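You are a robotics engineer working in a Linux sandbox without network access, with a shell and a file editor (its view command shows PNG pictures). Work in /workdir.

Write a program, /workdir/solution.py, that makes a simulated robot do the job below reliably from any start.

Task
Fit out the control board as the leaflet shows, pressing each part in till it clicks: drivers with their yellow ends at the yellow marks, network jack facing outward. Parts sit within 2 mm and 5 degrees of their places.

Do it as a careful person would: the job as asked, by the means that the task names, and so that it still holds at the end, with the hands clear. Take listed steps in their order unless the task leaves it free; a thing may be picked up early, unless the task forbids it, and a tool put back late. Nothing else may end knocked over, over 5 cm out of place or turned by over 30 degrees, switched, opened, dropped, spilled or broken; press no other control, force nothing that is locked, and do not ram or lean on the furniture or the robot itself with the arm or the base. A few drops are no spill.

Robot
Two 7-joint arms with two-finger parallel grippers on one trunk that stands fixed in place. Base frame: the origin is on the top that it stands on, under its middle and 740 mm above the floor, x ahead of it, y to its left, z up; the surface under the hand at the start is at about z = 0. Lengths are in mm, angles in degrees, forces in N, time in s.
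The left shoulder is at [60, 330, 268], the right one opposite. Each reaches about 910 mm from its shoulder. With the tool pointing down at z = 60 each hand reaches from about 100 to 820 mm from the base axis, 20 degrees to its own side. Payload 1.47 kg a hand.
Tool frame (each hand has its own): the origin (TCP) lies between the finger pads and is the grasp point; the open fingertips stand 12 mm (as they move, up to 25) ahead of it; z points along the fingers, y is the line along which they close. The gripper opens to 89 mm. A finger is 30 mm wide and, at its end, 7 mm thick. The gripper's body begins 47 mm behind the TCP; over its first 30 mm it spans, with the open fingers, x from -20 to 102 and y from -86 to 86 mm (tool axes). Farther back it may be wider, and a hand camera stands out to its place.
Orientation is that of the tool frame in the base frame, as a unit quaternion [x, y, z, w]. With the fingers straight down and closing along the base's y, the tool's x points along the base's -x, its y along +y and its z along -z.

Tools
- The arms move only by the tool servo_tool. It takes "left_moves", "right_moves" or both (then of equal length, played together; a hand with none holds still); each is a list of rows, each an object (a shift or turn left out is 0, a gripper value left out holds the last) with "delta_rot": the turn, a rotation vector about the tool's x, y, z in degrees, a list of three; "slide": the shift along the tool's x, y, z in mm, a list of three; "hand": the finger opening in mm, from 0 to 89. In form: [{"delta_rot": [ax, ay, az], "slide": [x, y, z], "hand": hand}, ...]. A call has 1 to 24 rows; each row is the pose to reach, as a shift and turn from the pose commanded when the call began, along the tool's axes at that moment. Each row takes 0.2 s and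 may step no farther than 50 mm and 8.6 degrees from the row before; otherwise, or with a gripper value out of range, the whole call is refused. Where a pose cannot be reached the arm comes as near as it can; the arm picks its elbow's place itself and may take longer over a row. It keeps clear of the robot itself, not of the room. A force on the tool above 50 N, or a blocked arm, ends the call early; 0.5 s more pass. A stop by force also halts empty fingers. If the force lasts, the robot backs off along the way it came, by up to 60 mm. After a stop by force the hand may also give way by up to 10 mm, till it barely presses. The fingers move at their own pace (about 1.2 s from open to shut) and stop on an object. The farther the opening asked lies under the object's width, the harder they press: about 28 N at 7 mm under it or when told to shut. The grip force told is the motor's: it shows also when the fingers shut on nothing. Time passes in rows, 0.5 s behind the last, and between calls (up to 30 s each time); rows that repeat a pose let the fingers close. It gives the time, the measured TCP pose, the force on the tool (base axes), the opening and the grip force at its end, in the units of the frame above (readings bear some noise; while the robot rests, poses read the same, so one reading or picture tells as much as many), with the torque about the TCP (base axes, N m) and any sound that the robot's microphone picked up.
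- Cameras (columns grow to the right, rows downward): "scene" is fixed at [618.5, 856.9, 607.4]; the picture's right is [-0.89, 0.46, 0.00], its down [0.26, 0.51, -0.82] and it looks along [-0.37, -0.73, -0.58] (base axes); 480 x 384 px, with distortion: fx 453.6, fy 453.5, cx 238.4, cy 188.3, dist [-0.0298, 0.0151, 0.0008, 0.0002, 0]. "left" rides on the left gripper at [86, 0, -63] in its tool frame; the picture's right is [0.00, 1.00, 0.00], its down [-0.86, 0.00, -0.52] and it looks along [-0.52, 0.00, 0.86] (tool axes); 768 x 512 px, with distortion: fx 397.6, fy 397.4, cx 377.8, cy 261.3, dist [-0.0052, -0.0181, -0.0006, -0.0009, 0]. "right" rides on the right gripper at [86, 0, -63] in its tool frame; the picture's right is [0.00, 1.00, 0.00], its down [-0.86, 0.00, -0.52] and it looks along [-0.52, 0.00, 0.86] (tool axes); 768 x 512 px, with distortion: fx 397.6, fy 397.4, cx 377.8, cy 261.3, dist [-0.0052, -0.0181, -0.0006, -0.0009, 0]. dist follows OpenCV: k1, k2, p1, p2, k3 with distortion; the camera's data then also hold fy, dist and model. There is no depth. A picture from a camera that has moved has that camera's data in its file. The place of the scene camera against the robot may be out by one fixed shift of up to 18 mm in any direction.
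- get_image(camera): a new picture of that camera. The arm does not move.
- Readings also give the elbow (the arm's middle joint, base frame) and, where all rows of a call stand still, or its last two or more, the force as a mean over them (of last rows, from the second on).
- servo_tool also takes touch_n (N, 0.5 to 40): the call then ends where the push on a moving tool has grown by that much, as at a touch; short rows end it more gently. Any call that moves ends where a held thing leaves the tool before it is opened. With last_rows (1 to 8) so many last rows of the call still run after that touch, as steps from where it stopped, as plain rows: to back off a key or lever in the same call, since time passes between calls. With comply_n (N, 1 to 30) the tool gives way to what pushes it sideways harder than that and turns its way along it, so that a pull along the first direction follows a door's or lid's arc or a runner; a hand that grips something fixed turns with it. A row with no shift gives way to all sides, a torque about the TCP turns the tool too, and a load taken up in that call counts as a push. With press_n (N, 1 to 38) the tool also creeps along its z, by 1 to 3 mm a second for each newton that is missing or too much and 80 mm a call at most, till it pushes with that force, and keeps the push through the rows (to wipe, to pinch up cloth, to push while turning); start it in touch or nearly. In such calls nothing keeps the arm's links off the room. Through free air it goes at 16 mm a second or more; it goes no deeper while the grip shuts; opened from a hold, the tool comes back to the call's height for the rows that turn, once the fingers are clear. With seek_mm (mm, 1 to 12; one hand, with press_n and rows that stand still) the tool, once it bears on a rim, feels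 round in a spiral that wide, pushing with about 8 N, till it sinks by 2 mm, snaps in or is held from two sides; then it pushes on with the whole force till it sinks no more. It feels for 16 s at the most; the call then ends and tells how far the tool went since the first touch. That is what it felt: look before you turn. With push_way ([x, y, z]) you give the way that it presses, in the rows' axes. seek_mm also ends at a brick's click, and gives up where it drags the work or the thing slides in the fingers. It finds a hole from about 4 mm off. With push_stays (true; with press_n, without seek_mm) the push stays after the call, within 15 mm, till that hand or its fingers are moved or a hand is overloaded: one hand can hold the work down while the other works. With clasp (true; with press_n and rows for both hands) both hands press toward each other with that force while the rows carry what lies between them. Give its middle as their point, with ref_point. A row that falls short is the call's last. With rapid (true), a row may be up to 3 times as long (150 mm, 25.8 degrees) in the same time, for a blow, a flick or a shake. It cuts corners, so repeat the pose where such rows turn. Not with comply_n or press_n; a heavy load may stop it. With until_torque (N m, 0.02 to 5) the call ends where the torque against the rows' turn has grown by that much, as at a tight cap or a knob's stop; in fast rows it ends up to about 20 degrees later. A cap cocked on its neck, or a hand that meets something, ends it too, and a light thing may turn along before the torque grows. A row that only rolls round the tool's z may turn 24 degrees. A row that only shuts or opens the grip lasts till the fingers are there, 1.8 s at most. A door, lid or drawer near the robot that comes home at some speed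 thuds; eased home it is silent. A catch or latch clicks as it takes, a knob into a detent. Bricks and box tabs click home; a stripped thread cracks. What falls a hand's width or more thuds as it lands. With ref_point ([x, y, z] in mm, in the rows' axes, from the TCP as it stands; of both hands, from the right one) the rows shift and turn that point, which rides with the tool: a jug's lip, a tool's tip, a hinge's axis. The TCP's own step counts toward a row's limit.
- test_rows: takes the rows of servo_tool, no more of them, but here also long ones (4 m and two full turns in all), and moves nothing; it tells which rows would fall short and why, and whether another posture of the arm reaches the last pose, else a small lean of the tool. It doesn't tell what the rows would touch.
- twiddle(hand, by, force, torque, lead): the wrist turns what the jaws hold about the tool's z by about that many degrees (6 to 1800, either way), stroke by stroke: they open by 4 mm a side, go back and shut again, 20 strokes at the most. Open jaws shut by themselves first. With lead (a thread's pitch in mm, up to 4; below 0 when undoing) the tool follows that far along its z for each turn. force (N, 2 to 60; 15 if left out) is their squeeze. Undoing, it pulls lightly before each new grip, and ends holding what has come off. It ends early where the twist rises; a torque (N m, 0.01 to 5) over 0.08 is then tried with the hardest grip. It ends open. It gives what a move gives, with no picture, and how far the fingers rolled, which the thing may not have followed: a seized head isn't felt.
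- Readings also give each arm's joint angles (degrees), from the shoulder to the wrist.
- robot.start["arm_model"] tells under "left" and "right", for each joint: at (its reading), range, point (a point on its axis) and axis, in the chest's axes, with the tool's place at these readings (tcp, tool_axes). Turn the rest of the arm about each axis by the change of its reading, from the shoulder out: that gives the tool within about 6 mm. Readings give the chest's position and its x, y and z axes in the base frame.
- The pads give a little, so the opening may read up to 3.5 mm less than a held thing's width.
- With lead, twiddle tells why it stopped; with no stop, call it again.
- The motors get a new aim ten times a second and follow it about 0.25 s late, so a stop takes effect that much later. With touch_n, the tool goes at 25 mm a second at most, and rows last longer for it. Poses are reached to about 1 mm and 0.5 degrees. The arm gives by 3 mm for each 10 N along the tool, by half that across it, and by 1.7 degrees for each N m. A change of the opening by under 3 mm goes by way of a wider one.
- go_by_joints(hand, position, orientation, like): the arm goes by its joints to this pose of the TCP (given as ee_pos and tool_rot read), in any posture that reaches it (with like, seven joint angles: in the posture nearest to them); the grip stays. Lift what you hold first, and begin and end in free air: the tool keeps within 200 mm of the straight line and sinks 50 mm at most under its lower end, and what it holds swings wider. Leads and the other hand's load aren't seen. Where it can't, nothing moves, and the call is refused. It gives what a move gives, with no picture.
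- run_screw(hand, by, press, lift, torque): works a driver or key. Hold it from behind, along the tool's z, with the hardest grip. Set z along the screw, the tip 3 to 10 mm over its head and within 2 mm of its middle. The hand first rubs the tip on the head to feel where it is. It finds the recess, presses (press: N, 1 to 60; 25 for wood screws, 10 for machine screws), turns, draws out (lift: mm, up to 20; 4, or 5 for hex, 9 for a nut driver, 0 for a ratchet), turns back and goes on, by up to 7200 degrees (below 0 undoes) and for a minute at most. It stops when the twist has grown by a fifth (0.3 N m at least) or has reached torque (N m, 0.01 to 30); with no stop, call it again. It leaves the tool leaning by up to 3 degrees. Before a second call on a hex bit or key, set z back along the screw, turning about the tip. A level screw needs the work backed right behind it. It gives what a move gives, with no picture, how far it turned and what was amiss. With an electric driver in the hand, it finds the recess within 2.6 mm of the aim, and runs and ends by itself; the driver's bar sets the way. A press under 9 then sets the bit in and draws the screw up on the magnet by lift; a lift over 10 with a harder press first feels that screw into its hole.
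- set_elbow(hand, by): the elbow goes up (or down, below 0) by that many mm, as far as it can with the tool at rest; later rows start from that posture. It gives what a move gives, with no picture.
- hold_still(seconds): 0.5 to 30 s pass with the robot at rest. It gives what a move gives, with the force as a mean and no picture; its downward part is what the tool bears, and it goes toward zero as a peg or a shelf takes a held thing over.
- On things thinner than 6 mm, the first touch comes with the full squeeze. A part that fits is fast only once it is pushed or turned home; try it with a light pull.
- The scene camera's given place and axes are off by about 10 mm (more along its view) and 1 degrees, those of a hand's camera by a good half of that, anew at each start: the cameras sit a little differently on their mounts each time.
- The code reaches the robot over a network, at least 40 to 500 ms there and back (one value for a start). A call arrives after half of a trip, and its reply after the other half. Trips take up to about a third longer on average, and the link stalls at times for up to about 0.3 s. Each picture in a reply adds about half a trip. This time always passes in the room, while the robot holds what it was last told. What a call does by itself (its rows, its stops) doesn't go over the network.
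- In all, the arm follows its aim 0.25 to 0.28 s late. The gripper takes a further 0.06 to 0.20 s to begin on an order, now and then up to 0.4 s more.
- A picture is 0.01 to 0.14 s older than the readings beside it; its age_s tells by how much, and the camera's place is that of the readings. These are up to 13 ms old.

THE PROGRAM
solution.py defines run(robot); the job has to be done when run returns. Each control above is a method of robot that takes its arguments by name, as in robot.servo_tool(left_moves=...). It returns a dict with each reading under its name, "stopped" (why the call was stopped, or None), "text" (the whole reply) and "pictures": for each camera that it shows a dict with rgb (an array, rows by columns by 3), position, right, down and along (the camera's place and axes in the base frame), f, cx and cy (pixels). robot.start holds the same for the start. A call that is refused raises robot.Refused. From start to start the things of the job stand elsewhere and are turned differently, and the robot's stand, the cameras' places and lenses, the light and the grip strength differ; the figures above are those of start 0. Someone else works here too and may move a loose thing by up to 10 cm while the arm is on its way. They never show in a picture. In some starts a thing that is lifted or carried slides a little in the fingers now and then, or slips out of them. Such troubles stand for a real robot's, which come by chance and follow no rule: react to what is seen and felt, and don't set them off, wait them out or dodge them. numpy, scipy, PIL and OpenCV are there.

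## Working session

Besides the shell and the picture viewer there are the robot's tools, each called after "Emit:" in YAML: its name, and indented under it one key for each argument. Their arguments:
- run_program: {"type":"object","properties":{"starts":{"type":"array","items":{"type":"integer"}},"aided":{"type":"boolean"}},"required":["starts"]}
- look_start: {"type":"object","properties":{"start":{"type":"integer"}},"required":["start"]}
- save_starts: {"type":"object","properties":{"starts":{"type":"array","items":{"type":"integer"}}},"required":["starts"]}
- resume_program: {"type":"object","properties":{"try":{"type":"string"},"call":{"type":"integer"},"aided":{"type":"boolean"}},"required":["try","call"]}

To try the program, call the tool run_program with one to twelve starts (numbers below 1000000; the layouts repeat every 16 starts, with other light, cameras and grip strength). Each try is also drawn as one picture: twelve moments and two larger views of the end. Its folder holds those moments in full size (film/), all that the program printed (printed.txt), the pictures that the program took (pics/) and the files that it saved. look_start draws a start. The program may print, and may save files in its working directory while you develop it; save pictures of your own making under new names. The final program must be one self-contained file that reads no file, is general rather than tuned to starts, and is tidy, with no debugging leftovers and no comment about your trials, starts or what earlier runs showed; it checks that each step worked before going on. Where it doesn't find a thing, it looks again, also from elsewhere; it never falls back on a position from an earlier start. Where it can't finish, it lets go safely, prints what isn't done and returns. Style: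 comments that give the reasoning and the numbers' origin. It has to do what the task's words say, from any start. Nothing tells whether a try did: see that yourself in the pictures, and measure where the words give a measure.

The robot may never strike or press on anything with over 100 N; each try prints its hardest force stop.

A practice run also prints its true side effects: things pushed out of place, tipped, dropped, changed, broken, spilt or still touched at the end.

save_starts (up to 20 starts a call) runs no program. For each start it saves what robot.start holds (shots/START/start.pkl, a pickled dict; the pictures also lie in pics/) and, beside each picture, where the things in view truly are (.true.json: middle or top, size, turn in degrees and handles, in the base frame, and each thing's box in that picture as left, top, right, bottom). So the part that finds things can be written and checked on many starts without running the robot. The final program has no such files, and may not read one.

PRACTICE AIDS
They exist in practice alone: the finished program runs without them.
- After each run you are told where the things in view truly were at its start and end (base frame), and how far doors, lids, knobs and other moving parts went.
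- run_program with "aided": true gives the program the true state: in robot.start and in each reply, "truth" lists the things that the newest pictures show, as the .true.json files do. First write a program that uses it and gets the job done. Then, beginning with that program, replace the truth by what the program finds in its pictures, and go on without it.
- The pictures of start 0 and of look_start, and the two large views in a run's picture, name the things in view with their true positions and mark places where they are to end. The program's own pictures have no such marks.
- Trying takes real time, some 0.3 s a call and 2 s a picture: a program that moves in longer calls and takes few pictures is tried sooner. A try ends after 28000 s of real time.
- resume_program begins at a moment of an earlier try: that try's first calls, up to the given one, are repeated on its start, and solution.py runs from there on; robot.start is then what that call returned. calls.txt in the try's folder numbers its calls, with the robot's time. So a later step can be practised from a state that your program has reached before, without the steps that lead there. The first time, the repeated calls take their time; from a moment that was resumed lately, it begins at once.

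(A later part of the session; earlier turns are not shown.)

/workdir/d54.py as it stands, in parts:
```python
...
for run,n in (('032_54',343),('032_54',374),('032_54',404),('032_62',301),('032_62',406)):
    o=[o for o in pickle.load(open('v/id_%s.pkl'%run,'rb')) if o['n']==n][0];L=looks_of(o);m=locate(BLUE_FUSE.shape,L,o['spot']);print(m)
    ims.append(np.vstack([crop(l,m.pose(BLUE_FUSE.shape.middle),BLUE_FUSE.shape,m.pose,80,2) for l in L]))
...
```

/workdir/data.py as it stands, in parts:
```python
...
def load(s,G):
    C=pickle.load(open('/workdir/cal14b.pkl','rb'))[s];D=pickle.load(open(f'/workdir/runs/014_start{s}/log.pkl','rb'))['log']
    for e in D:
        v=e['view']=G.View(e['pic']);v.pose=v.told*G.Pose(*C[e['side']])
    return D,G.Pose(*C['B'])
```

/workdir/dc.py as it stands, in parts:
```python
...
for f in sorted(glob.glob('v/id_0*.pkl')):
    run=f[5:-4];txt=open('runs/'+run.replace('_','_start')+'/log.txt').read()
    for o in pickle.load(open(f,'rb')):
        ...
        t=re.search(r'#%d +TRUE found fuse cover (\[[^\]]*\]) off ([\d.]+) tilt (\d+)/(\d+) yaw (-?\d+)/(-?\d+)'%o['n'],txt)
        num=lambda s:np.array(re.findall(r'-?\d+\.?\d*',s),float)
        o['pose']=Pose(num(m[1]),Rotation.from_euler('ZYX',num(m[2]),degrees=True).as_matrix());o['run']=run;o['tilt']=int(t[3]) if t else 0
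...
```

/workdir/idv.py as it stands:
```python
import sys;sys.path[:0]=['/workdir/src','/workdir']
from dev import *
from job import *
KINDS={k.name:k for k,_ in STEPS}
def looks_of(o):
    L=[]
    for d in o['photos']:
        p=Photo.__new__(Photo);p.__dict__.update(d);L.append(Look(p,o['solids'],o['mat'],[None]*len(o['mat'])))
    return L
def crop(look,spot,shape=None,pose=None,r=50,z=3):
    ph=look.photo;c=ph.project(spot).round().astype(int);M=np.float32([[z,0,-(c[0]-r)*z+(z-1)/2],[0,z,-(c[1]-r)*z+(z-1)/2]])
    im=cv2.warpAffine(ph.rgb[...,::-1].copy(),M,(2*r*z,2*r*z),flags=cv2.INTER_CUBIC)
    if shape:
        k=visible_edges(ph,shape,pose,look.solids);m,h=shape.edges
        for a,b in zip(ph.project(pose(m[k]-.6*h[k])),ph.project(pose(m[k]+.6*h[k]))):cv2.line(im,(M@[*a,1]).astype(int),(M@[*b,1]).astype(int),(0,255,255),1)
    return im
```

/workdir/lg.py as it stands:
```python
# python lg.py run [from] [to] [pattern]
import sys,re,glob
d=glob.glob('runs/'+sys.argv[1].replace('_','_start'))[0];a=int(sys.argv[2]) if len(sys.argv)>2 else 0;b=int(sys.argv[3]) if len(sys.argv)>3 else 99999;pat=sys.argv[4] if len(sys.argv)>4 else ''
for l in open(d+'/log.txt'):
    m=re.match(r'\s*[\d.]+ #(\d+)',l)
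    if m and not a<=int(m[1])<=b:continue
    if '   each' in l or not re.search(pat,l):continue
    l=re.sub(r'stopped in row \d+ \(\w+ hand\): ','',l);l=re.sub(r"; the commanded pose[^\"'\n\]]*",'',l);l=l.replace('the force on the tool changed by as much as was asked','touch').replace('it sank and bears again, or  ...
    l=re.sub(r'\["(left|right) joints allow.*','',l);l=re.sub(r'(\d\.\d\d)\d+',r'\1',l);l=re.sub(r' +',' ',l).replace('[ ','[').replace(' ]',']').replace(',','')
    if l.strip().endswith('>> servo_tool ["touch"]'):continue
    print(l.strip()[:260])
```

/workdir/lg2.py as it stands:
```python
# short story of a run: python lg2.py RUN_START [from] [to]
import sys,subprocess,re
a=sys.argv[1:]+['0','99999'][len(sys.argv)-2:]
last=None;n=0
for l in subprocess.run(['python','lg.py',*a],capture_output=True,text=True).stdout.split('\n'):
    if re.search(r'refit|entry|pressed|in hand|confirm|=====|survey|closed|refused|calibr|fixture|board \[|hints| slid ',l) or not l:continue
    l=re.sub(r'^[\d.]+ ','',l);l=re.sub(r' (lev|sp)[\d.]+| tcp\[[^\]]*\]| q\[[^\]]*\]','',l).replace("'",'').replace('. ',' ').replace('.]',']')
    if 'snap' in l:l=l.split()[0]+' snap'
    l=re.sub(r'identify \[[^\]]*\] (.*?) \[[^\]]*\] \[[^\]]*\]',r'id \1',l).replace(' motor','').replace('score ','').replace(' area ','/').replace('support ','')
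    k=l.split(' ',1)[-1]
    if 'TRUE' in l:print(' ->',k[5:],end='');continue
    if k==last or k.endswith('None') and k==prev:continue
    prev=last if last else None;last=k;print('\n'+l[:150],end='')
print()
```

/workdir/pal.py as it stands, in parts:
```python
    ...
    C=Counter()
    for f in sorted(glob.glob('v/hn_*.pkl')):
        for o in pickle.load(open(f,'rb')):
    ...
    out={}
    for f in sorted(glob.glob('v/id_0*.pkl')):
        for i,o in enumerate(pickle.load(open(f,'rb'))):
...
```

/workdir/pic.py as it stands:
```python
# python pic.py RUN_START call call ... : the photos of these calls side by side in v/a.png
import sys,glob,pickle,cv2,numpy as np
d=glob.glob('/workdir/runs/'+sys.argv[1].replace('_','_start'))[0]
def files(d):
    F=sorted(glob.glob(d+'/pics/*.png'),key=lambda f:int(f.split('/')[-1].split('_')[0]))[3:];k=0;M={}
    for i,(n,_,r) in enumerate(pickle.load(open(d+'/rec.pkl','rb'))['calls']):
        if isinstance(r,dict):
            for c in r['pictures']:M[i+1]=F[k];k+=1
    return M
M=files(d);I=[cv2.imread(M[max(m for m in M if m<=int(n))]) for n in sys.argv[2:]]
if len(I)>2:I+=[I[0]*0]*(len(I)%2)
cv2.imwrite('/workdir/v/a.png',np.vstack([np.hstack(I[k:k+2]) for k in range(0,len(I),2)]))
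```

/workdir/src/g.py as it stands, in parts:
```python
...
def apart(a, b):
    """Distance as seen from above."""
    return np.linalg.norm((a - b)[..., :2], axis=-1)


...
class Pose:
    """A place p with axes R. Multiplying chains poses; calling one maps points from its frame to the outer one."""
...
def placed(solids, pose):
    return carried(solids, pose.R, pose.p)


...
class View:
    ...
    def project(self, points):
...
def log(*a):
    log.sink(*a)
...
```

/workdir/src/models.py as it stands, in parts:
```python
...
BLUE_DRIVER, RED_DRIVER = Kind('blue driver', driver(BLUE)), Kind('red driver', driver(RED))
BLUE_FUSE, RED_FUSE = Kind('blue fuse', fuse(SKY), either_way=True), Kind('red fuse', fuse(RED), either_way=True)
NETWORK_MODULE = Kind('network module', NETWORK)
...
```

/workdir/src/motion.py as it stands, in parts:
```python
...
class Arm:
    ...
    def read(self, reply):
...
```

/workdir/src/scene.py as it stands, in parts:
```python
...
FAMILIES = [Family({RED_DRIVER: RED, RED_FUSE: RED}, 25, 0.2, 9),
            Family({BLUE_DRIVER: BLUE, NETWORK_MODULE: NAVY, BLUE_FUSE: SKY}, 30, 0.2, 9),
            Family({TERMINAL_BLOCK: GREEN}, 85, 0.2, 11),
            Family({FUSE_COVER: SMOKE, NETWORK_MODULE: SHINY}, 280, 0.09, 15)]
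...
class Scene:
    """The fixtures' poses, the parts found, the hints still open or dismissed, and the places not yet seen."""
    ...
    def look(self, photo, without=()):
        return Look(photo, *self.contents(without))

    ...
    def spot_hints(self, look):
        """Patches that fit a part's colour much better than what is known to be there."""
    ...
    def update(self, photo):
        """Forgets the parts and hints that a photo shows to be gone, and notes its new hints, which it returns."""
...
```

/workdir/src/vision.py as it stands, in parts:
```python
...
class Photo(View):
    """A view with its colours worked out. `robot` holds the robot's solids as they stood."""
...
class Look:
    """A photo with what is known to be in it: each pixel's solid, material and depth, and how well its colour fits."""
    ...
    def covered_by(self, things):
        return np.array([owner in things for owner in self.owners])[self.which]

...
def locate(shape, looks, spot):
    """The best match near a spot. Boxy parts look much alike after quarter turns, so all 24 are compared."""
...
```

View /workdir/v/a.png

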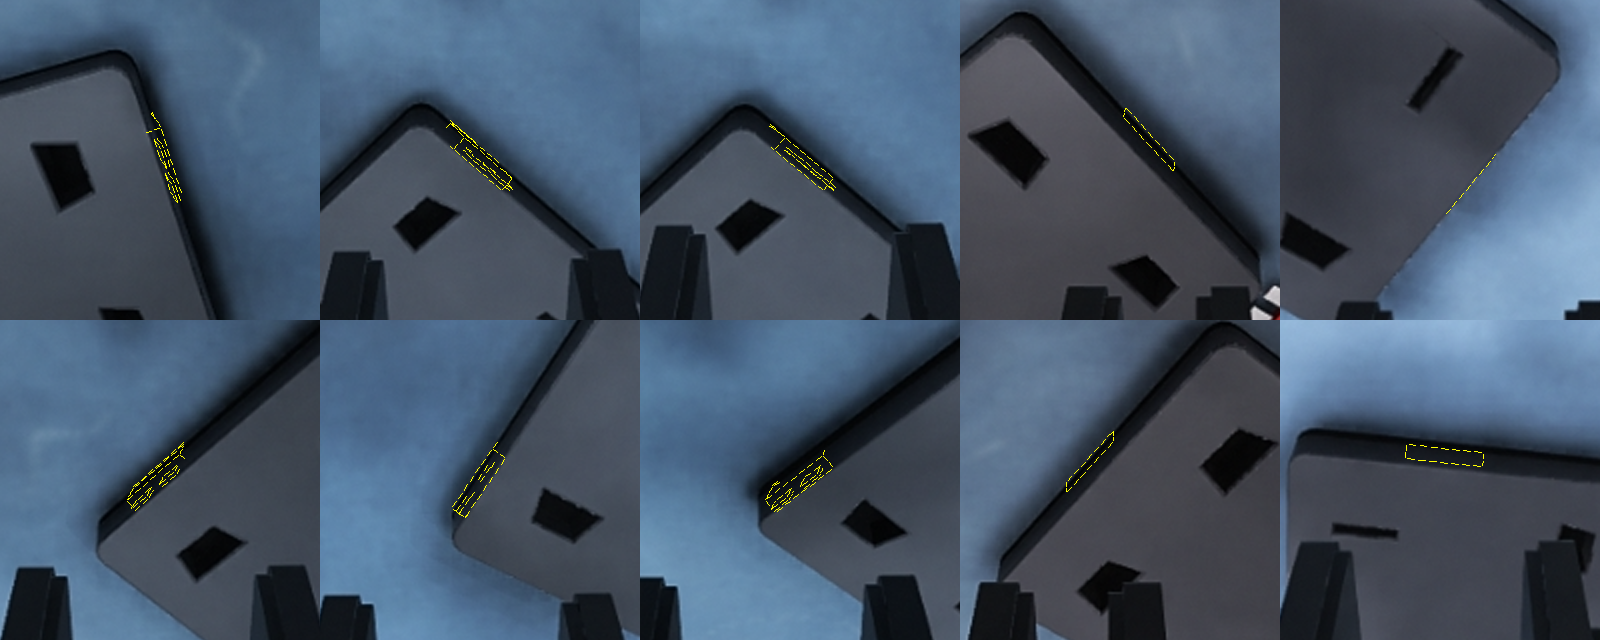

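```bash
cd /workdir && cat > own.py <<'E'
from idv import *
import re,glob
num=lambda s:np.array(re.findall(r'-?\d+\.?\d*',s),float)
D={}
def own(o,k,P):
    r=[]
    for l in looks_of(o):
        L=Look(l.photo,np.vstack([o['solids'],placed(k.shape.solids,P)]),np.r_[o['mat'],k.shape.material],[None]*len(o['mat'])+[1]*len(k.shape.material));px=L.covered_by([1]);r.append(L.fit[px].mean() if px.any() else 0)
    return r
for f in sorted(glob.glob('v/id_0*.pkl')):
    run=f[5:-4];txt=open('runs/'+run.replace('_','_start')+'/log.txt').read()
    for o in pickle.load(open(f,'rb')):
        for m in re.finditer(r'#%d identify (\[[^\]]*\]) ([a-z ]+) (\[[^\]]*\]) (\[[^\]]*\]) score (-?\d+) area (\d+) support ([\d.]+)'%o['n'],txt):
            if np.abs(num(m[1])-o['spot']).max()>.1 or int(m[6])<170 or float(m[7])<.4 or int(m[5])<.4*int(m[6]):continue
            P=Pose(num(m[3]),Rotation.from_euler('ZYX',num(m[4]),degrees=True).as_matrix());r=own(o,KINDS[m[2]],P);D.setdefault(m[2],[]).append((round(max(r),2),run,o['n'],m[7]))
for k,v in D.items():print(k,len(v),sorted(v)[:9 if k=='blue fuse' else 3])
for run,n in (('032_54',343),('032_54',374),('032_54',404)):
    o=[o for o in pickle.load(open('v/id_%s.pkl'%run,'rb')) if o['n']==n][0];print(own(o,BLUE_FUSE,locate(BLUE_FUSE.shape,looks_of(o),o['spot']).pose))
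E
python own.py | sed 's/np.float32//g'
```

```text
blue fuse 49 [(0.32, '032_54', 439, '0.42'), (0.33, '032_54', 343, '0.47'), (0.34, '032_54', 374, '0.60'), (0.35, '032_62', 342, '0.47'), (0.38, '032_54', 435, '0.45'), (0.4, '032_54', 431, '0.43'), (0.4, '032_54', 590, '0.61'), (0.4, '032_62', 309, '0.43'), (0.4, '032_62', 621, '0.42')]
red fuse 42 [(0.71, '032_66', 323, '0.74'), (0.76, '032_61', 335, '0.84'), (0.76, '032_64', 304, '0.80')]
blue driver 87 [(0.46, '032_66', 86, '0.69'), (0.56, '032_66', 172, '0.85'), (0.58, '032_55', 97, '0.86')]
red driver 30 [(0.57, '032_62', 195, '0.87'), (0.63, '032_54', 222, '0.85'), (0.65, '032_54', 181, '0.88')]
network module 32 [(0.39, '032_54', 445, '0.86'), (0.51, '026_35', 217, '0.41'), (0.51, '032_63', 278, '0.73')]
fuse cover 36 [(0.59, '026_34', 298, '0.68'), (0.66, '032_55', 431, '0.66'), (0.66, '032_64', 304, '0.53')]
terminal block 54 [(0.32, '032_54', 333, '0.75'), (0.42, '032_54', 658, '0.83'), (0.52, '026_34', 318, '0.59')]
[0.21108551, 0.18716267]
[0.27950224, 0.31789926]
[0.27734283, 0.19480602]
```

```bash
cd /workdir && cat > fh.py <<'E'
from idv import *
import glob
ims=[]
for f in sorted(glob.glob('v/hn_*.pkl')):
    for o in pickle.load(open(f,'rb')):
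        if o['n']<28:continue
        sc=Scene();b=np.array(o['board']);sc.board=Pose(b[:3],b[3:].reshape(3,3));sc.things=[1]
        p=Photo.__new__(Photo);p.__dict__.update(o['photos'][0]);look=Look(p,o['solids'],o['mat'],[1 if w else None for w in o['own']])
        for h in sc.spot_hints(look):
            if any(apart(h.middle,m)<.8*r for m,r in o['things']) or any(apart(np.array(t['centre']),h.middle)<25 for t in o['truth'] or [] if 'rack' not in t['name']):continue
            x,y=p.project(h.middle).astype(int).clip(0,p.last);t,l=p.colours
            im=crop(look,h.middle,None,None,40,2);cv2.putText(im,'%s %d f%d m%d'%(f[9:11],o['n'],FAMILIES.index(h.family),look.material[y,x]),(2,12),0,.45,(0,255,255));ims.append(im)
ims+=[ims[0]*0]*(-len(ims)%10);cv2.imwrite('v/a.png',np.vstack([np.hstack(ims[k:k+10]) for k in range(0,len(ims),10)]))
E
python fh.py
```

```text
(no output)
```

View /workdir/v/a.png

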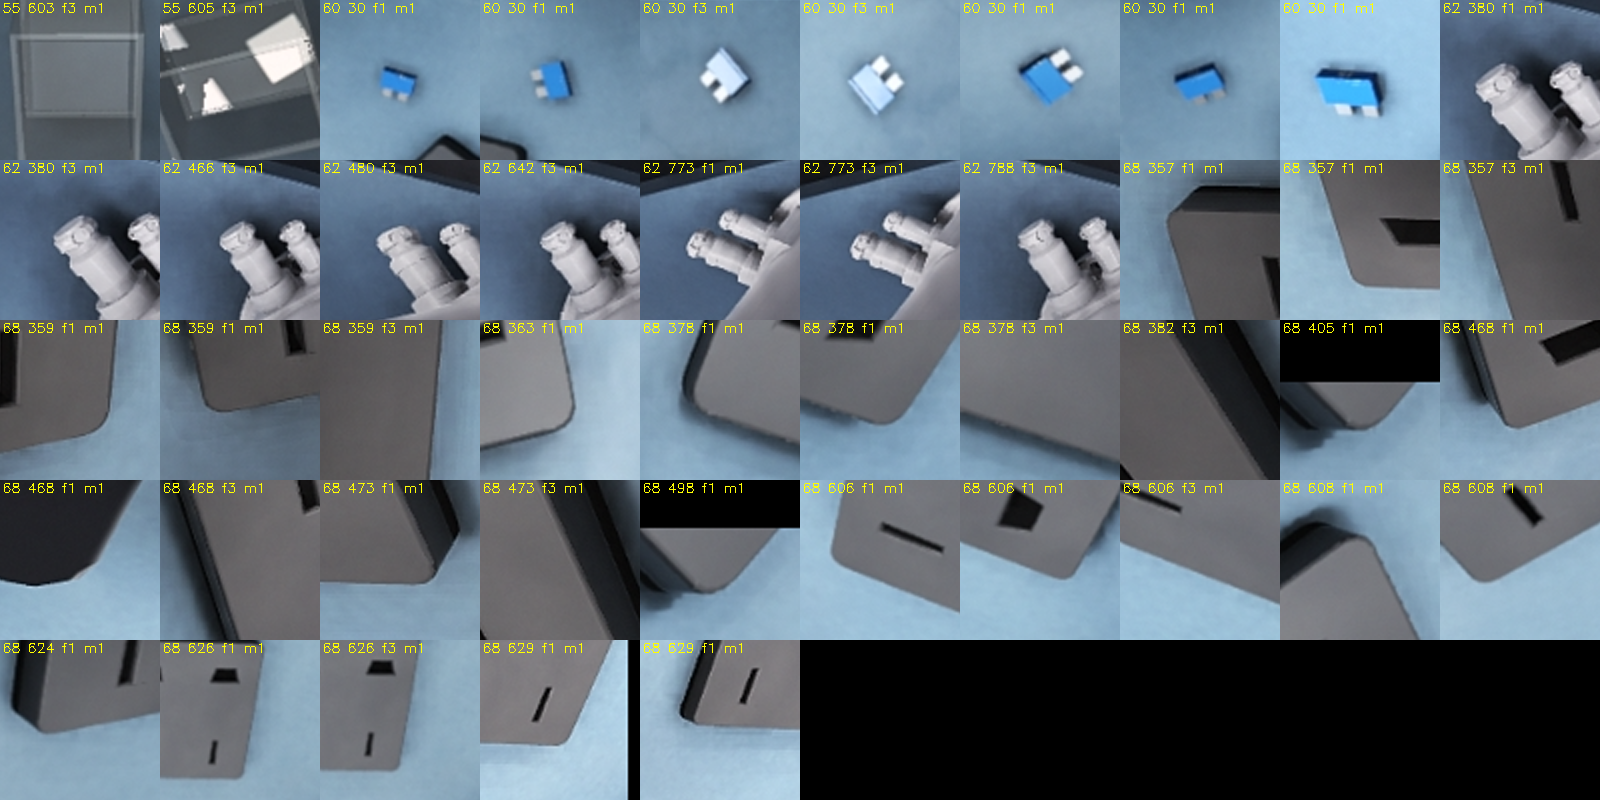

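```bash
cd /workdir && ls runs/032_start68; python - <<'E'
import pickle,numpy as np
R=pickle.load(open('/workdir/runs/032_start68/rec.pkl','rb'));last={}
for i,(n,k,r) in enumerate(R['calls']):
    if isinstance(r,dict) and n=='get_image':
        for t in r.get('truth') or []:
            if 'rack' in t['name'] or 'network' in t['name']:
                v=(tuple(np.round(t['centre'])),round(t['yaw']),round(t['tilt']))
                if last.get(t['name'])!=v and ('rack' in t['name'] or abs(v[0][2]-30)<3):print(i+1,t['name'],[float(x) for x in v[0]],v[1:])
                last[t['name']]=v
E
grep -h fixture runs/032_start68/log.txt | cut -c1-110;  python lg2.py 032_68 255 400 | cut -c1-170
```

```text
calls.txt
film
film.png
log.txt
pics
printed.txt
rec.pkl
solution.py
5 fuse rack [240.0, 76.0, 7.0] (-128, 0)
272 network module [341.0, 243.0, 31.0] (-134, 5)
357 fuse rack [229.0, 64.0, 7.0] (-121, 0)
  19.2 #9 fixture [492.2  59.2   5.4] [-133.7    0.   -29.6] score 57540 area 83763 support 0.58
  19.2 #9 fixture [244.1  83.8  -0. ] [-127.6    0.    -0. ] score 11621 area 13087 support 0.73
  50.9 #26 fixture [484.1  64.7   5.4] [-133.8    0.   -29.6] score 59728 area 76408 support 0.69
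  50.9 #26 fixture [239.9  76.2   0. ] [-127.6    0.     0. ] score 9837 area 9722 support 0.95

#255 >> servo_tool [the left tool went since the first touch: [-3.5 3.6 -2.0]]
#256 >> servo_tool [the left tool went since the first touch: [0.2 -3.6 -0.7] sank]
#269 snap
#272 plan blue fuse None
#272 nudge blue fuse r c0.1 w0.0 a0 b0.0 tilt35 [23 13 0]
#288 id blue fuse 523/579 0.80 -> found blue fuse [103.0 71.0 2.0] off 0.4 tilt 88/88 yaw -62/-62
#288 plan blue fuse None
#288 nudge blue fuse r c0.8 w0.0 a0 b0.0 tilt35 [3 12 -0]
#303 id blue fuse 534/583 0.83 -> found blue fuse [104.0 77.0 2.0] off 1.0 tilt 88/88 yaw -66/-65
#303 plan blue fuse (8.7 r c3.5 w18.4 a14 b3.0 tilt0  l c2.1 w4.7 a128 b6.5 tilt0 )
#335 STRESS drop blue fuse [55.3 -3.57 59.13]
#336 TROUBLE the blue fuse slipped out
#342 id blue fuse 485/602 0.79 -> found blue fuse [301.0 180.0 19.0] off 0.7 tilt 88/88 yaw -50/82
#342 id terminal block 673/663 0.80 -> found terminal block [278.0 128.0 8.0] off 0.6 tilt 90/90 yaw 46/-25
#342 plan blue fuse None
#342 nudge blue fuse l c-2.9 w0.0 a193 b0.0 tilt0 [-73 -42 -0]
#359 id blue fuse 153/515 0.50 -> REJECTED terminal block [278.0 128.0 8.0] off 50.8 tilt 90/0 yaw 46/0
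#359 id blue fuse 559/573 0.86 -> found blue fuse [276.0 167.0 14.0] off 0.7 tilt 116/115 yaw 45/45
#359 plan blue fuse None
#359 shift blue fuse r c3.1 w19.0 a28 b3.6 tilt15 r c1.9 w19.0 a28 b3.6 tilt42
#371 >> servo_tool ["touchs line as far along as the tool got"]
#378 id blue fuse 625/596 0.94 -> found blue fuse [120.0 -14.0 2.0] off 0.7 tilt 88/88 yaw 150/-30
#378 plan blue fuse None
#378 shift blue fuse l c3.5 w19.0 a18 b2.6 tilt25 l c0.8 w19.0 a18 b2.6 tilt25
```

```bash
cd /workdir && python lg.py 032_68 205 273 | cut -c1-210 | grep -v "identify"; python pic.py 032_68 272 359
```

```text
397.8 #211 TRUE found network module [391.0 -9.0 12.0] off 0.4 tilt 180/180 yaw -133/-134
397.8 #211 plan network module (6.8 'r c1.2 w24.0 a76 b6.3 lev0.0 sp5 tilt7 tcp[0. 0.6 -13.4] q[46. 17. 0. 130. -13. 33. -79.] ' 'l c1.3 w15.7 a152 b9.0 lev0.0 sp5 tilt0 tcp[0. 7. 39.4] q[18. -12. 0. 163. -0. 2
419.9 #215 confirm network module [0.71 0.19 -0.66 0.5 -0.3 0.63] off 0.72 score 434 area 536 support 0.83
435.2 #225 closed right 24.1 24.0 [-0.5 -0. -0.35] [0.9 0.5 0.7]
443.6 #229 TRUE in hand [-141.05 -79.77 12.9] tilt 88/97 yaw 74/-146
443.6 #230 refit [-0.13 0.61 -0.19 0.01 -0.29 -0.07] 306 489 0.58
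448.5 #231 TRUE in hand [-3.45 0.8 1.64] tilt 100/97 yaw -146/-146
448.5 #233 refit [-0.2 0.35 0.32 0.04 -0.26 -0.11] 486 1122 0.43
457.4 #237 closed left 15.9 15.7 [0.08 0. 0.64] [0.2 1.3 -0.8]
465.0 #242 refused [345.8 238.5 141.8] [-45. -0. -180.] [102. -51. -3. 4. -43. -49. 142.]
471.8 #245 TRUE in hand [50.09 11.35 45.11] tilt 0/0 yaw -135/-135
471.8 #246 refit [0.13 -0.14 0.17 -0.04 -0.05 0.1] 152 448 0.25
483.7 #254 entry 6.5 [0.15 0.31 8.66 -0.01 -0.07 -0.01] [0.6 -0.3 0.]
501.3 #255 >> servo_tool ['the left tool went since the first touch: [-3.5 3.6 -2.0]']
501.3 #255 pressed [-2.85 3.51 3.16 -0.18 0.12 0.97] [-2.4 -1.7 7.6] False
508.4 #256 >> servo_tool ['the left tool went since the first touch: [0.2 -3.6 -0.7]' 'sank']
508.4 #256 pressed [-2.15 0.11 2.66 1.9 -0.86 0.35] [-0.6 0.3 2.2] False
510.5 #258 TRUE in hand [-3.35 0.52 -0.95] tilt 2/0 yaw -135/-135
510.5 #259 refit [0.16 0.22 -0.01 -0.01 -0.4 -0.03] 97 456 0.45
523.6 #268 entry 6.5 [0.46 -0.4 8.82 -0.25 0.43 -0.01] [0.3 0. -0.5]
537.1 #269 >> servo_tool ['the left tool went since the first touch: [4.0 -3.4 -5.0]' 'heard: snap' 'sank']
537.1 #269 pressed [4.56 -3.9 -2.68 -0.19 0.9 0.96] [-0.3 0.9 1.7] True
539.8 #272 confirm network module [0.5 -0.56 0.01 -0.09 -0.63 1.13] off 0.59 score 547 area 637 support 0.85
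539.8 #272 ===== blue fuse (-48 -28 2.9)
539.8 #272 plan blue fuse None
539.8 #272 nudge blue fuse r c0.1 w0.0 a0 b0.0 lev0.0 sp0 tilt35 tcp[-24.1 -11.1 11.1] q[75. 24. 0. 124. 27. 62. -65.] [23. 13. 0.]
```

View /workdir/v/a.png

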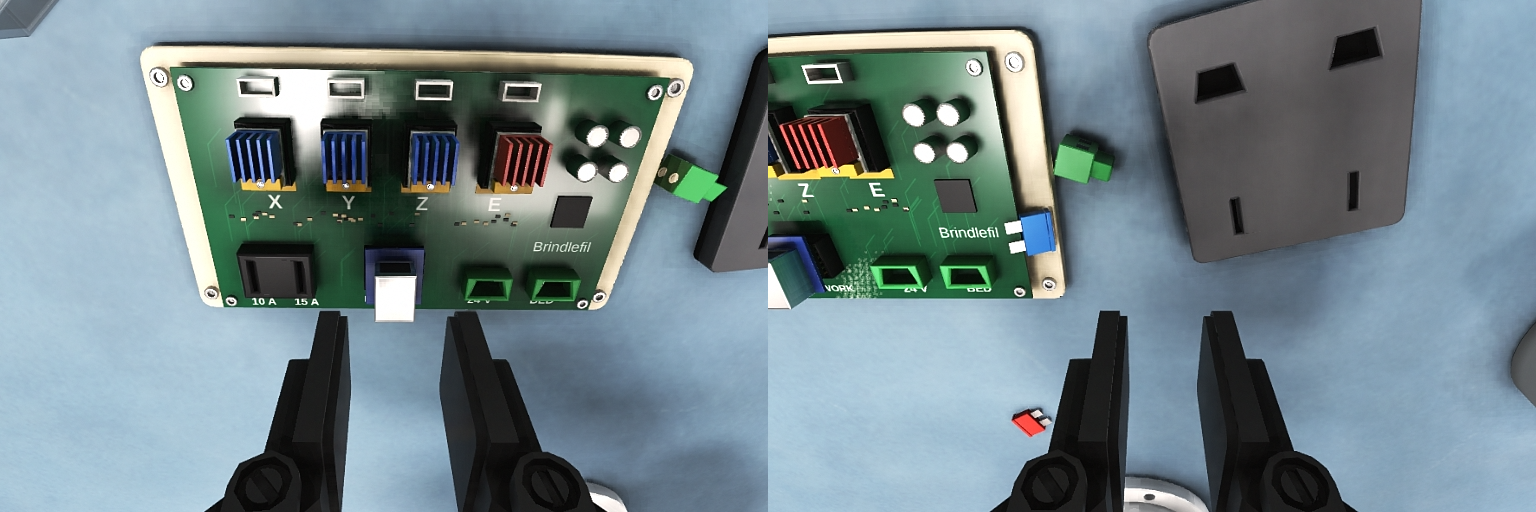

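```bash
cd /workdir && cat > seat.py <<'E'
import glob,re,pickle,numpy as np,sys
num=lambda s:np.array(re.findall(r'-?\d+\.?\d*(?:e-?\d+)?',s),float)
from collections import defaultdict
D=defaultdict(list)
for d in sorted(sum((glob.glob('runs/%s_start*'%r) for r in sys.argv[1:]),[])):
    try:txt=open(d+'/log.txt').read();calls=pickle.load(open(d+'/rec.pkl','rb'))['calls']
    except Exception:continue
    for m in re.finditer(r'#(\d+) pressed (\[[^\]]*\]) (\[[^\]]*\]) True',txt):
        n=int(m[1]);name=re.findall(r'===== ([a-z ]+) ',txt[:m.start()])[-1];miss,F=num(m[2]),num(m[3]);r=calls[n-1][2];side='left' if 'left_moves' in calls[n-1][1] else 'right';p=np.array(r[side+'_ee_pos'])
        T=None
        for c in calls[n:n+8]:
            if c[0]=='get_image':T=c[2].get('truth');break
        T=[t for t in T or [] if name.split()[-1] in t['name'] and 'rack' not in t['name'] and np.linalg.norm(np.array(t['centre'])[:2]-p[:2])<20]
        if not T:continue
        t=min(T,key=lambda t:np.linalg.norm(np.array(t['centre'])[:2]-p[:2]));D[name.split()[-1]].append((np.linalg.norm(miss[:2]),miss[2],F[2],t['centre'][2],t['tilt'],d[5:],n))
for k,v in D.items():
    A=np.array([x[:5] for x in v]);print(k,len(v),'lat,dz,F,z,tilt 5/50/95%:',np.percentile(A,[5,50,95],axis=0).T.round(1).tolist())
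    for x in v:
        if x[0]>2.2 or x[4]>2.5 or abs(x[3]-np.median(A[:,3]))>.9 or x[2]<3:print('    ',np.round(x[:5],1),x[5:])
E
python seat.py 025 031 032
```

```text
driver 114 lat,dz,F,z,tilt 5/50/95%: [[0.1, 0.4, 1.1], [-0.7, 0.3, 1.5], [-0.4, 0.4, 1.4], [29.0, 29.0, 29.0], [0.0, 0.0, 0.0]]
     [ 0.3  0.7  0.5 29.   0. ] ('025_start16', 54)
     [ 0.4  0.3 -0.2 29.   0. ] ('025_start16', 84)
     [ 0.2  0.4 -0.1 29.   0. ] ('025_start16', 110)
     [ 0.7 -0.6  0.3 29.   0. ] ('025_start16', 129)
     [ 0.4  0.3  1.5 29.   0. ] ('025_start20', 59)
     [ 0.6  0.   0.6 29.   0. ] ('025_start20', 87)
     [ 0.6  0.5  0.6 29.   0. ] ('025_start20', 123)
     [ 0.3 -0.2  1.  29.   0. ] ('025_start20', 152)
     [ 0.1 -0.4  0.  29.   0. ] ('025_start21', 110)
     [ 0.7  0.5  0.4 29.   0. ] ('025_start21', 133)
     [ 0.2 -0.2  0.  29.   0. ] ('025_start21', 176)
     [ 0.4  0.5  0.4 29.   0. ] ('025_start21', 202)
     [ 0.4  0.3  0.7 29.   0. ] ('025_start22', 60)
     [ 0.7  0.2  0.5 29.   0. ] ('025_start22', 88)
     [ 0.5 -0.   1.2 29.   0. ] ('025_start22', 112)
     [ 1.7  1.8  0.9 29.   0. ] ('025_start22', 135)
     [ 0.5  0.6 -0.8 29.   0. ] ('025_start23', 95)
     [ 1.   1.3 -0.3 29.   0. ] ('025_start23', 140)
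     [ 0.1  0.8 -0.2 29.   0. ] ('025_start23', 166)
     [ 0.4 -0.2  0.9 29.   0. ] ('025_start23', 189)
     [ 0.5  0.4  0.9 29.   0. ] ('025_start25', 59)
     [ 0.2  0.6  1.4 29.   0. ] ('025_start25', 124)
     [ 0.4  0.9 -0.4 29.   0. ] ('025_start25', 151)
     [ 0.2  0.3  1.6 29.   0. ] ('025_start25', 179)
     [ 0.5  0.5  0.5 29.   0. ] ('025_start28', 56)
     [ 1.   1.1  0.4 29.   0. ] ('025_start28', 82)
     [ 0.5  0.5  0.  29.   0. ] ('025_start28', 111)
     [ 0.4  1.   0.5 29.   0. ] ('025_start28', 153)
     [ 0.3  0.7  0.2 29.   0. ] ('025_start31', 52)
     [ 0.4  0.   0.1 29.   0. ] ('025_start31', 74)
     [ 0.4  0.2  1.  29.   0. ] ('025_start31', 114)
     [ 0.3  0.3  0.7 29.   0. ] ('025_start31', 147)
     [ 0.4 -0.2  0.8 29.   0. ] ('031_start48', 105)
     [ 0.1  0.3  1.1 29.   0. ] ('031_start48', 157)
     [ 0.3 -0.1  0.7 29.   0. ] ('031_start48', 261)
     [ 0.4  0.6  0.3 29.   0. ] ('031_start48', 397)
     [ 0.2  1.5  0.1 29.   0. ] ('031_start49', 49)
     [ 0.3  0.4  0.9 29.   0. ] ('031_start49', 71)
     [ 0.2  0.5  1.2 29.   0. ] ('031_start50', 75)
     [ 0.4  0.9 -0.3 29.   0. ] ('031_start50', 167)
     [ 0.7  1.6  1.4 29.   0. ] ('031_start50', 223)
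     [ 0.4 -0.3  0.8 29.   0. ] ('031_start50', 318)
     [ 0.5 -0.4  0.2 29.   0. ] ('031_start51', 107)
     [ 0.2  0.3  0.7 29.   0. ] ('031_start51', 164)
     [ 0.6 -0.4 -0.6 29.   0. ] ('031_start51', 244)
     [ 0.4 -1.6  0.9 29.   0. ] ('031_start51', 304)
     [ 0.4  0.4  0.  29.   0. ] ('031_start52', 71)
     [ 0.5  0.5 -0.2 29.   0. ] ('031_start52', 103)
     [ 0.3 -0.4  0.2 29.   0. ] ('031_start52', 151)
     [ 1.   0.8  1.8 29.   0. ] ('031_start52', 242)
     [ 0.2  0.7  0.  29.   0. ] ('031_start53', 142)
     [ 0.9 -0.1  0.2 29.   0. ] ('031_start53', 234)
     [ 0.1  0.4  1.  29.   0. ] ('031_start53', 254)
     [ 0.3  0.4  0.2 29.   0. ] ('031_start53', 387)
     [ 0.3  0.4  0.1 29.   0. ] ('031_start54', 89)
     [ 0.3  0.6  0.2 29.   0. ] ('031_start54', 133)
     [ 0.5 -0.4  1.2 29.   0. ] ('031_start54', 162)
     [ 0.3  0.4  0.9 29.   0. ] ('031_start55', 90)
     [ 1.1  2.9  0.3 29.   0. ] ('031_start55', 130)
     [ 0.4  0.7  0.1 29.   0. ] ('031_start55', 148)
     [ 0.7 -0.2  1.9 29.   0. ] ('031_start55', 195)
     [ 0.5  0.4  0.9 29.   0. ] ('031_start56', 75)
     [ 0.4  0.6  0.1 29.   0. ] ('031_start56', 137)
     [ 0.7  0.2  0.4 29.   0. ] ('031_start56', 227)
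     [ 0.7  0.4  0.5 29.   0. ] ('031_start56', 270)
     [ 0.2 -1.4 -3.3 29.   0. ] ('031_start57', 75)
     [ 0.3 -0.6  0.6 29.   0. ] ('031_start57', 96)
     [ 1.1 -0.4  1.  29.   0. ] ('031_start57', 199)
     [ 0.5 -0.2  0.6 29.   0. ] ('031_start57', 265)
     [ 0.2  0.3  0.5 29.   0. ] ('032_start53', 92)
     [ 0.3  0.8  0.8 29.   0. ] ('032_start53', 139)
     [ 0.4  0.1  0.5 29.   0. ] ('032_start53', 214)
     [ 0.2 -0.3  0.8 29.   0. ] ('032_start54', 83)
     [ 0.2  1.4  0.8 29.   0. ] ('032_start54', 141)
     [ 0.3  0.1 -0.5 29.   0. ] ('032_start54', 173)
     [ 0.5 -1.   0.7 29.   0. ] ('032_start54', 258)
     [ 0.5 -0.   0.4 29.   0. ] ('032_start55', 73)
     [ 0.8 -0.6  1.5 29.   0. ] ('032_start55', 126)
     [ 0.2  0.7  0.5 29.   0. ] ('032_start55', 149)
     [ 0.3  1.8  0.2 29.   0. ] ('032_start55', 201)
     [ 0.5  0.6  0.2 29.   0. ] ('032_start60', 70)
     [ 0.1  0.5 -0.2 29.   0. ] ('032_start60', 97)
     [ 0.8  0.4  0.3 29.   0. ] ('032_start60', 168)
     [ 0.1  0.5  1.2 29.   0. ] ('032_start60', 195)
     [ 0.9  0.3  0.6 29.   0. ] ('032_start61', 78)
     [ 0.5  0.8  0.7 29.   0. ] ('032_start61', 104)
     [ 0.8 -3.4  0.6 29.   0. ] ('032_start61', 142)
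     [ 0.7  0.8 -0.2 29.   0. ] ('032_start61', 167)
     [ 0.1  0.2  1.2 29.   0. ] ('032_start62', 91)
     [ 0.4  0.5 -0.2 29.   0. ] ('032_start62', 125)
     [ 1.4  0.1  1.1 29.   0. ] ('032_start62', 153)
     [ 0.7  0.1  0.1 29.   0. ] ('032_start62', 234)
     [ 1.3 -0.2 -0.1 29.   0. ] ('032_start63', 49)
     [ 0.2  0.3 -0.4 29.   0. ] ('032_start63', 90)
     [ 0.4  0.6  1.1 29.   0. ] ('032_start63', 147)
     [ 0.2 -1.   0.1 29.   0. ] ('032_start63', 258)
     [ 0.7 -0.4 -1.4 29.   0. ] ('032_start64', 52)
     [ 0.6  0.5 -0.8 29.   0. ] ('032_start64', 113)
     [ 0.3  0.3  0.5 29.   0. ] ('032_start64', 133)
     [ 0.6  0.4  1.2 29.   0. ] ('032_start64', 155)
     [ 0.4 -0.8 -0.1 29.   0. ] ('032_start65', 69)
     [ 0.7  6.4  2.1 29.   0. ] ('032_start65', 102)
     [ 0.5  0.1  0.7 29.   0. ] ('032_start66', 79)
     [ 0.3 -0.7 -0.1 29.   0. ] ('032_start66', 165)
     [ 1.   0.4  0.2 29.   0. ] ('032_start66', 185)
     [ 0.4 -0.4  0.2 29.   0. ] ('032_start66', 202)
     [ 0.7  1.   0.1 29.   0. ] ('032_start67', 87)
     [ 0.7  0.1  0.3 29.   0. ] ('032_start67', 125)
     [ 0.7  0.2  0.4 29.   0. ] ('032_start67', 256)
     [ 0.5  0.   0.2 29.   0. ] ('032_start67', 279)
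     [ 0.1  0.6  0.7 29.   0. ] ('032_start68', 68)
     [ 0.1  0.1  0.2 29.   0. ] ('032_start68', 121)
     [ 0.2  0.1  0.1 29.   0. ] ('032_start68', 151)
     [ 1.4  2.   0.8 29.   0. ] ('032_start68', 178)
module 25 lat,dz,F,z,tilt 5/50/95%: [[0.2, 0.5, 1.5], [-2.5, -1.1, -0.1], [0.4, 1.0, 1.7], [29.0, 29.0, 30.0], [0.0, 0.0, 1.0]]
     [ 1.1 -1.3  1.1 29.   0. ] ('025_start16', 155)
     [ 0.3 -0.4  1.3 29.   1. ] ('025_start20', 178)
     [ 0.8 -1.3  1.4 29.   0. ] ('025_start21', 229)
     [ 0.5 -0.8  1.  29.   0. ] ('025_start22', 161)
     [ 0.6 -0.6  1.  30.   1. ] ('025_start23', 209)
     [ 0.8 -1.1  1.4 30.   0. ] ('025_start25', 201)
     [ 0.4 -1.2  1.  29.   0. ] ('025_start28', 181)
     [ 0.2 -0.7  1.2 29.   0. ] ('025_start31', 179)
     [ 1.   0.4  0.9 29.   0. ] ('031_start48', 504)
     [ 0.2 -1.1 -0.4 29.   0. ] ('031_start50', 389)
     [ 0.2 -0.9  0.6 29.   0. ] ('031_start51', 456)
     [ 0.2 -0.2  1.  30.   0. ] ('031_start52', 277)
     [ 0.4 -1.3  1.  29.   0. ] ('031_start53', 528)
     [ 0.2 -0.   1.2 30.   1. ] ('031_start55', 222)
     [ 1.2 -4.3  1.  29.   0. ] ('031_start56', 399)
     [ 1.4 -0.3  1.  30.   0. ] ('032_start54', 483)
     [ 0.6 -0.9  0.9 29.   1. ] ('032_start55', 282)
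     [ 1.  -1.4  0.3 29.   0. ] ('032_start60', 257)
     [ 1.5 -0.7  2.1 29.   1. ] ('032_start61', 223)
     [ 0.3 -1.4  1.5 29.   0. ] ('032_start62', 261)
     [ 0.5 -1.   0.9 29.   1. ] ('032_start63', 297)
     [ 0.5 -1.9  1.7 29.   0. ] ('032_start64', 174)
     [ 0.6 -1.1  0.8 30.   0. ] ('032_start66', 223)
     [ 0.5 -2.   0.7 29.   0. ] ('032_start67', 331)
     [ 6.  -2.7  1.7 31.   5. ] ('032_start68', 269)
fuse 48 lat,dz,F,z,tilt 5/50/95%: [[0.3, 0.9, 1.7], [-2.8, 0.2, 1.1], [0.2, 1.1, 2.1], [28.0, 28.0, 29.0], [0.0, 1.0, 2.0]]
     [ 0.4 -0.5  1.8 28.   1. ] ('025_start16', 210)
     [ 1.1  0.7  1.1 28.   1. ] ('025_start16', 246)
     [ 1.1  0.2  1.3 28.   1. ] ('025_start20', 256)
     [ 1.   0.6  1.3 28.   1. ] ('025_start20', 380)
     [ 1.3  0.2  0.7 29.   1. ] ('025_start21', 271)
     [ 2.  -0.1  1.4 28.   0. ] ('025_start21', 340)
     [ 1.  -3.7  1.4 29.   1. ] ('025_start22', 180)
     [ 2.1  0.9  2.  28.   1. ] ('025_start22', 247)
     [ 0.6  0.2  1.4 28.   0. ] ('025_start23', 233)
     [ 1.1 -0.7  1.4 28.   0. ] ('025_start23', 255)
     [ 0.2 -3.1  2.1 29.   0. ] ('025_start25', 240)
     [ 0.4  0.4  0.9 28.   2. ] ('025_start25', 295)
     [ 0.3  0.2  1.1 28.   1. ] ('025_start28', 236)
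     [ 0.8  0.5  0.6 28.   1. ] ('025_start28', 261)
     [ 0.9  0.7  1.4 29.   1. ] ('025_start31', 229)
     [ 0.6 -2.2 -0.2 29.   2. ] ('025_start31', 249)
     [ 0.3 -0.1  0.7 28.   0. ] ('031_start48', 666)
     [ 1.4 -0.3  2.3 28.   1. ] ('031_start48', 753)
     [ 1.1  0.6  1.3 28.   1. ] ('031_start50', 524)
     [ 1.1  1.1  1.  29.   1. ] ('031_start50', 656)
     [ 0.6  0.   1.2 28.   1. ] ('031_start51', 555)
     [ 0.5  0.7  1.6 28.   2. ] ('031_start51', 605)
     [ 0.9  0.8  1.5 28.   2. ] ('031_start52', 458)
     [ 0.8  0.7  0.9 28.   0. ] ('031_start52', 537)
     [ 0.1  0.4  0.7 28.   0. ] ('031_start53', 550)
     [ 0.4 -0.9  1.2 28.   1. ] ('031_start53', 584)
     [ 1.1  0.2  1.  28.   0. ] ('031_start55', 242)
     [ 1.2  0.5  2.1 28.   0. ] ('031_start55', 315)
     [ 0.3  0.4  0.7 28.   0. ] ('031_start56', 438)
     [ 0.7  0.6  1.1 29.   0. ] ('031_start56', 531)
     [ 1.8 -3.4  1.1 28.   2. ] ('032_start54', 513)
     [ 0.9  0.   1.4 29.   1. ] ('032_start54', 579)
     [ 0.9  0.1  1.1 28.   2. ] ('032_start55', 365)
     [ 1.5  0.2  1.8 29.   1. ] ('032_start55', 422)
     [ 1.3  1.2  1.6 28.   1. ] ('032_start60', 296)
     [ 1.   1.4  1.  28.   1. ] ('032_start60', 376)
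     [ 0.4 -0.2  1.1 28.   1. ] ('032_start61', 263)
     [ 0.8 -0.3  1.3 28.   1. ] ('032_start61', 365)
     [ 1.  0.  0. 29.  1.] ('032_start63', 329)
     [ 1.4 -1.8  0.9 29.   2. ] ('032_start63', 347)
     [ 0.9 -0.9 -0.3 28.   1. ] ('032_start64', 267)
     [ 1.5  1.   1.1 28.   0. ] ('032_start64', 344)
     [ 1.1  0.4  0.7 28.   1. ] ('032_start66', 263)
     [ 0.6 -2.2  1.  29.   2. ] ('032_start66', 355)
     [ 0.7  0.3  1.1 28.   1. ] ('032_start67', 430)
     [ 1.1  0.5  1.5 28.   1. ] ('032_start67', 477)
     [ 0.9  0.4  0.8 29.   1. ] ('032_start68', 440)
     [ 1.   0.4  1.1 29.   1. ] ('032_start68', 534)
cover 22 lat,dz,F,z,tilt 5/50/95%: [[0.1, 0.6, 1.0], [-0.5, -0.0, 2.5], [-0.5, 0.5, 1.0], [29.0, 29.0, 29.0], [0.0, 0.0, 0.0]]
     [ 0.5  0.2  0.6 29.   0. ] ('025_start16', 270)
     [ 0.6 -0.5  1.  29.   0. ] ('025_start20', 407)
     [ 0.6  0.   0.  29.   0. ] ('025_start21', 368)
     [ 0.3 -0.   1.  29.   0. ] ('025_start22', 280)
     [ 0.6 -0.3  0.5 29.   0. ] ('025_start23', 286)
     [ 0.3 -0.4  0.5 29.   0. ] ('025_start25', 325)
     [ 0.4  0.1  0.  29.   0. ] ('025_start28', 287)
     [ 0.1  0.   1.  29.   0. ] ('025_start31', 277)
     [ 0.3 -0.3  0.3 29.   0. ] ('031_start48', 798)
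     [ 0.6  0.7  0.5 29.   0. ] ('031_start50', 708)
     [ 0.7 -0.1 -0.7 29.   0. ] ('031_start51', 656)
     [ 0.3 -1.2  0.3 29.   0. ] ('031_start52', 604)
     [ 0.7  2.6  1.  29.   0. ] ('031_start53', 602)
     [ 0.8 -0.4  0.7 29.   0. ] ('031_start56', 560)
     [ 0.1 -0.3  0.4 29.   0. ] ('032_start54', 609)
     [ 0.6  0.2 -0.5 29.   0. ] ('032_start60', 403)
     [ 1.1 -0.2 -0.2 29.   0. ] ('032_start61', 417)
     [ 0.5  0.1  0.7 29.   0. ] ('032_start63', 379)
     [ 1.  -0.2  0.5 29.   0. ] ('032_start64', 363)
     [ 0.7  2.7 -0.4 29.   0. ] ('032_start66', 526)
     [ 0.7  0.4  0.3 29.   0. ] ('032_start67', 517)
     [ 0.1  0.1  1.2 29.   0. ] ('032_start68', 560)
block 42 lat,dz,F,z,tilt 5/50/95%: [[0.2, 0.5, 1.1], [-0.9, -0.2, 1.4], [-0.1, 0.7, 1.3], [28.0, 28.0, 28.0], [0.0, 0.0, 0.0]]
     [ 0.7 -0.   1.1 28.   0. ] ('025_start16', 296)
     [ 1.   0.3  0.2 28.   0. ] ('025_start16', 319)
     [ 0.6  1.4  1.2 28.   0. ] ('025_start20', 452)
     [ 0.7 -0.1  0.4 28.   0. ] ('025_start20', 483)
     [ 1.7 -1.3  0.3 28.   0. ] ('025_start21', 409)
     [ 0.4 -0.7  0.  28.   0. ] ('025_start21', 434)
     [ 0.6  0.1 -0.9 28.   0. ] ('025_start22', 307)
     [ 1.1  2.3 -0.1 28.   0. ] ('025_start22', 326)
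     [ 0.2 -0.5 -0.1 28.   0. ] ('025_start23', 319)
     [ 0.3 -0.4  2.  28.   0. ] ('025_start23', 363)
     [ 0.2  0.3  0.1 28.   0. ] ('025_start25', 367)
     [ 0.5 -0.4  1.1 28.   0. ] ('025_start25', 394)
     [ 0.6 -0.4  0.5 28.   0. ] ('025_start28', 310)
     [ 0.9 -0.1  0.8 28.   0. ] ('025_start28', 332)
     [ 0.4 -0.2  0.5 28.   0. ] ('025_start31', 301)
     [ 0.9 -0.7  1.2 28.   0. ] ('025_start31', 334)
     [ 0.6 -0.2 -0.1 28.   0. ] ('031_start48', 847)
     [ 0.4  0.1  1.1 28.   0. ] ('031_start50', 735)
     [ 0.7 -0.6  0.7 28.   0. ] ('031_start50', 784)
     [ 0.4 -0.9 -0.4 28.   0. ] ('031_start51', 690)
     [ 0.4 -0.1  0.3 28.   0. ] ('031_start51', 786)
     [ 0.3 -0.2  0.5 28.   0. ] ('031_start52', 666)
     [ 1.1 -1.1  0.3 28.   0. ] ('031_start52', 804)
     [ 0.4  1.4  1.3 28.   0. ] ('031_start53', 685)
     [ 0.1  0.2  0.8 28.   0. ] ('031_start56', 624)
     [ 0.5 -0.7  0.5 28.   0. ] ('031_start56', 646)
     [ 0.4 -0.4  1.6 28.   0. ] ('032_start54', 651)
     [ 0.3  0.   0.7 28.   0. ] ('032_start54', 720)
     [ 0.8 -0.7  1.1 28.   0. ] ('032_start60', 420)
     [ 0.4 -0.1  0.7 28.   0. ] ('032_start60', 477)
     [ 1.3 -0.6  0.6 28.   0. ] ('032_start61', 446)
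     [ 0.8 -0.2  1.1 28.   0. ] ('032_start61', 504)
     [ 1.  -0.6  1.  28.   0. ] ('032_start63', 407)
     [ 0.5 -0.6  0.4 28.   0. ] ('032_start63', 471)
     [ 0.5 -0.1  0.7 28.   0. ] ('032_start64', 416)
     [ 0.6 -0.7  0.5 28.   0. ] ('032_start64', 479)
     [ 0.3 -0.3  1.  28.   0. ] ('032_start66', 559)
     [ 0.1  0.7  0.8 28.   0. ] ('032_start66', 614)
     [ 0.4  0.3  0.7 28.   0. ] ('032_start67', 541)
     [ 0.5 -0.2  0.7 28.   0. ] ('032_start67', 603)
     [ 0.2 -0.6  0.8 28.   0. ] ('032_start68', 599)
     [ 0.2 -0.3  0.8 28.   0. ] ('032_start68', 661)
```

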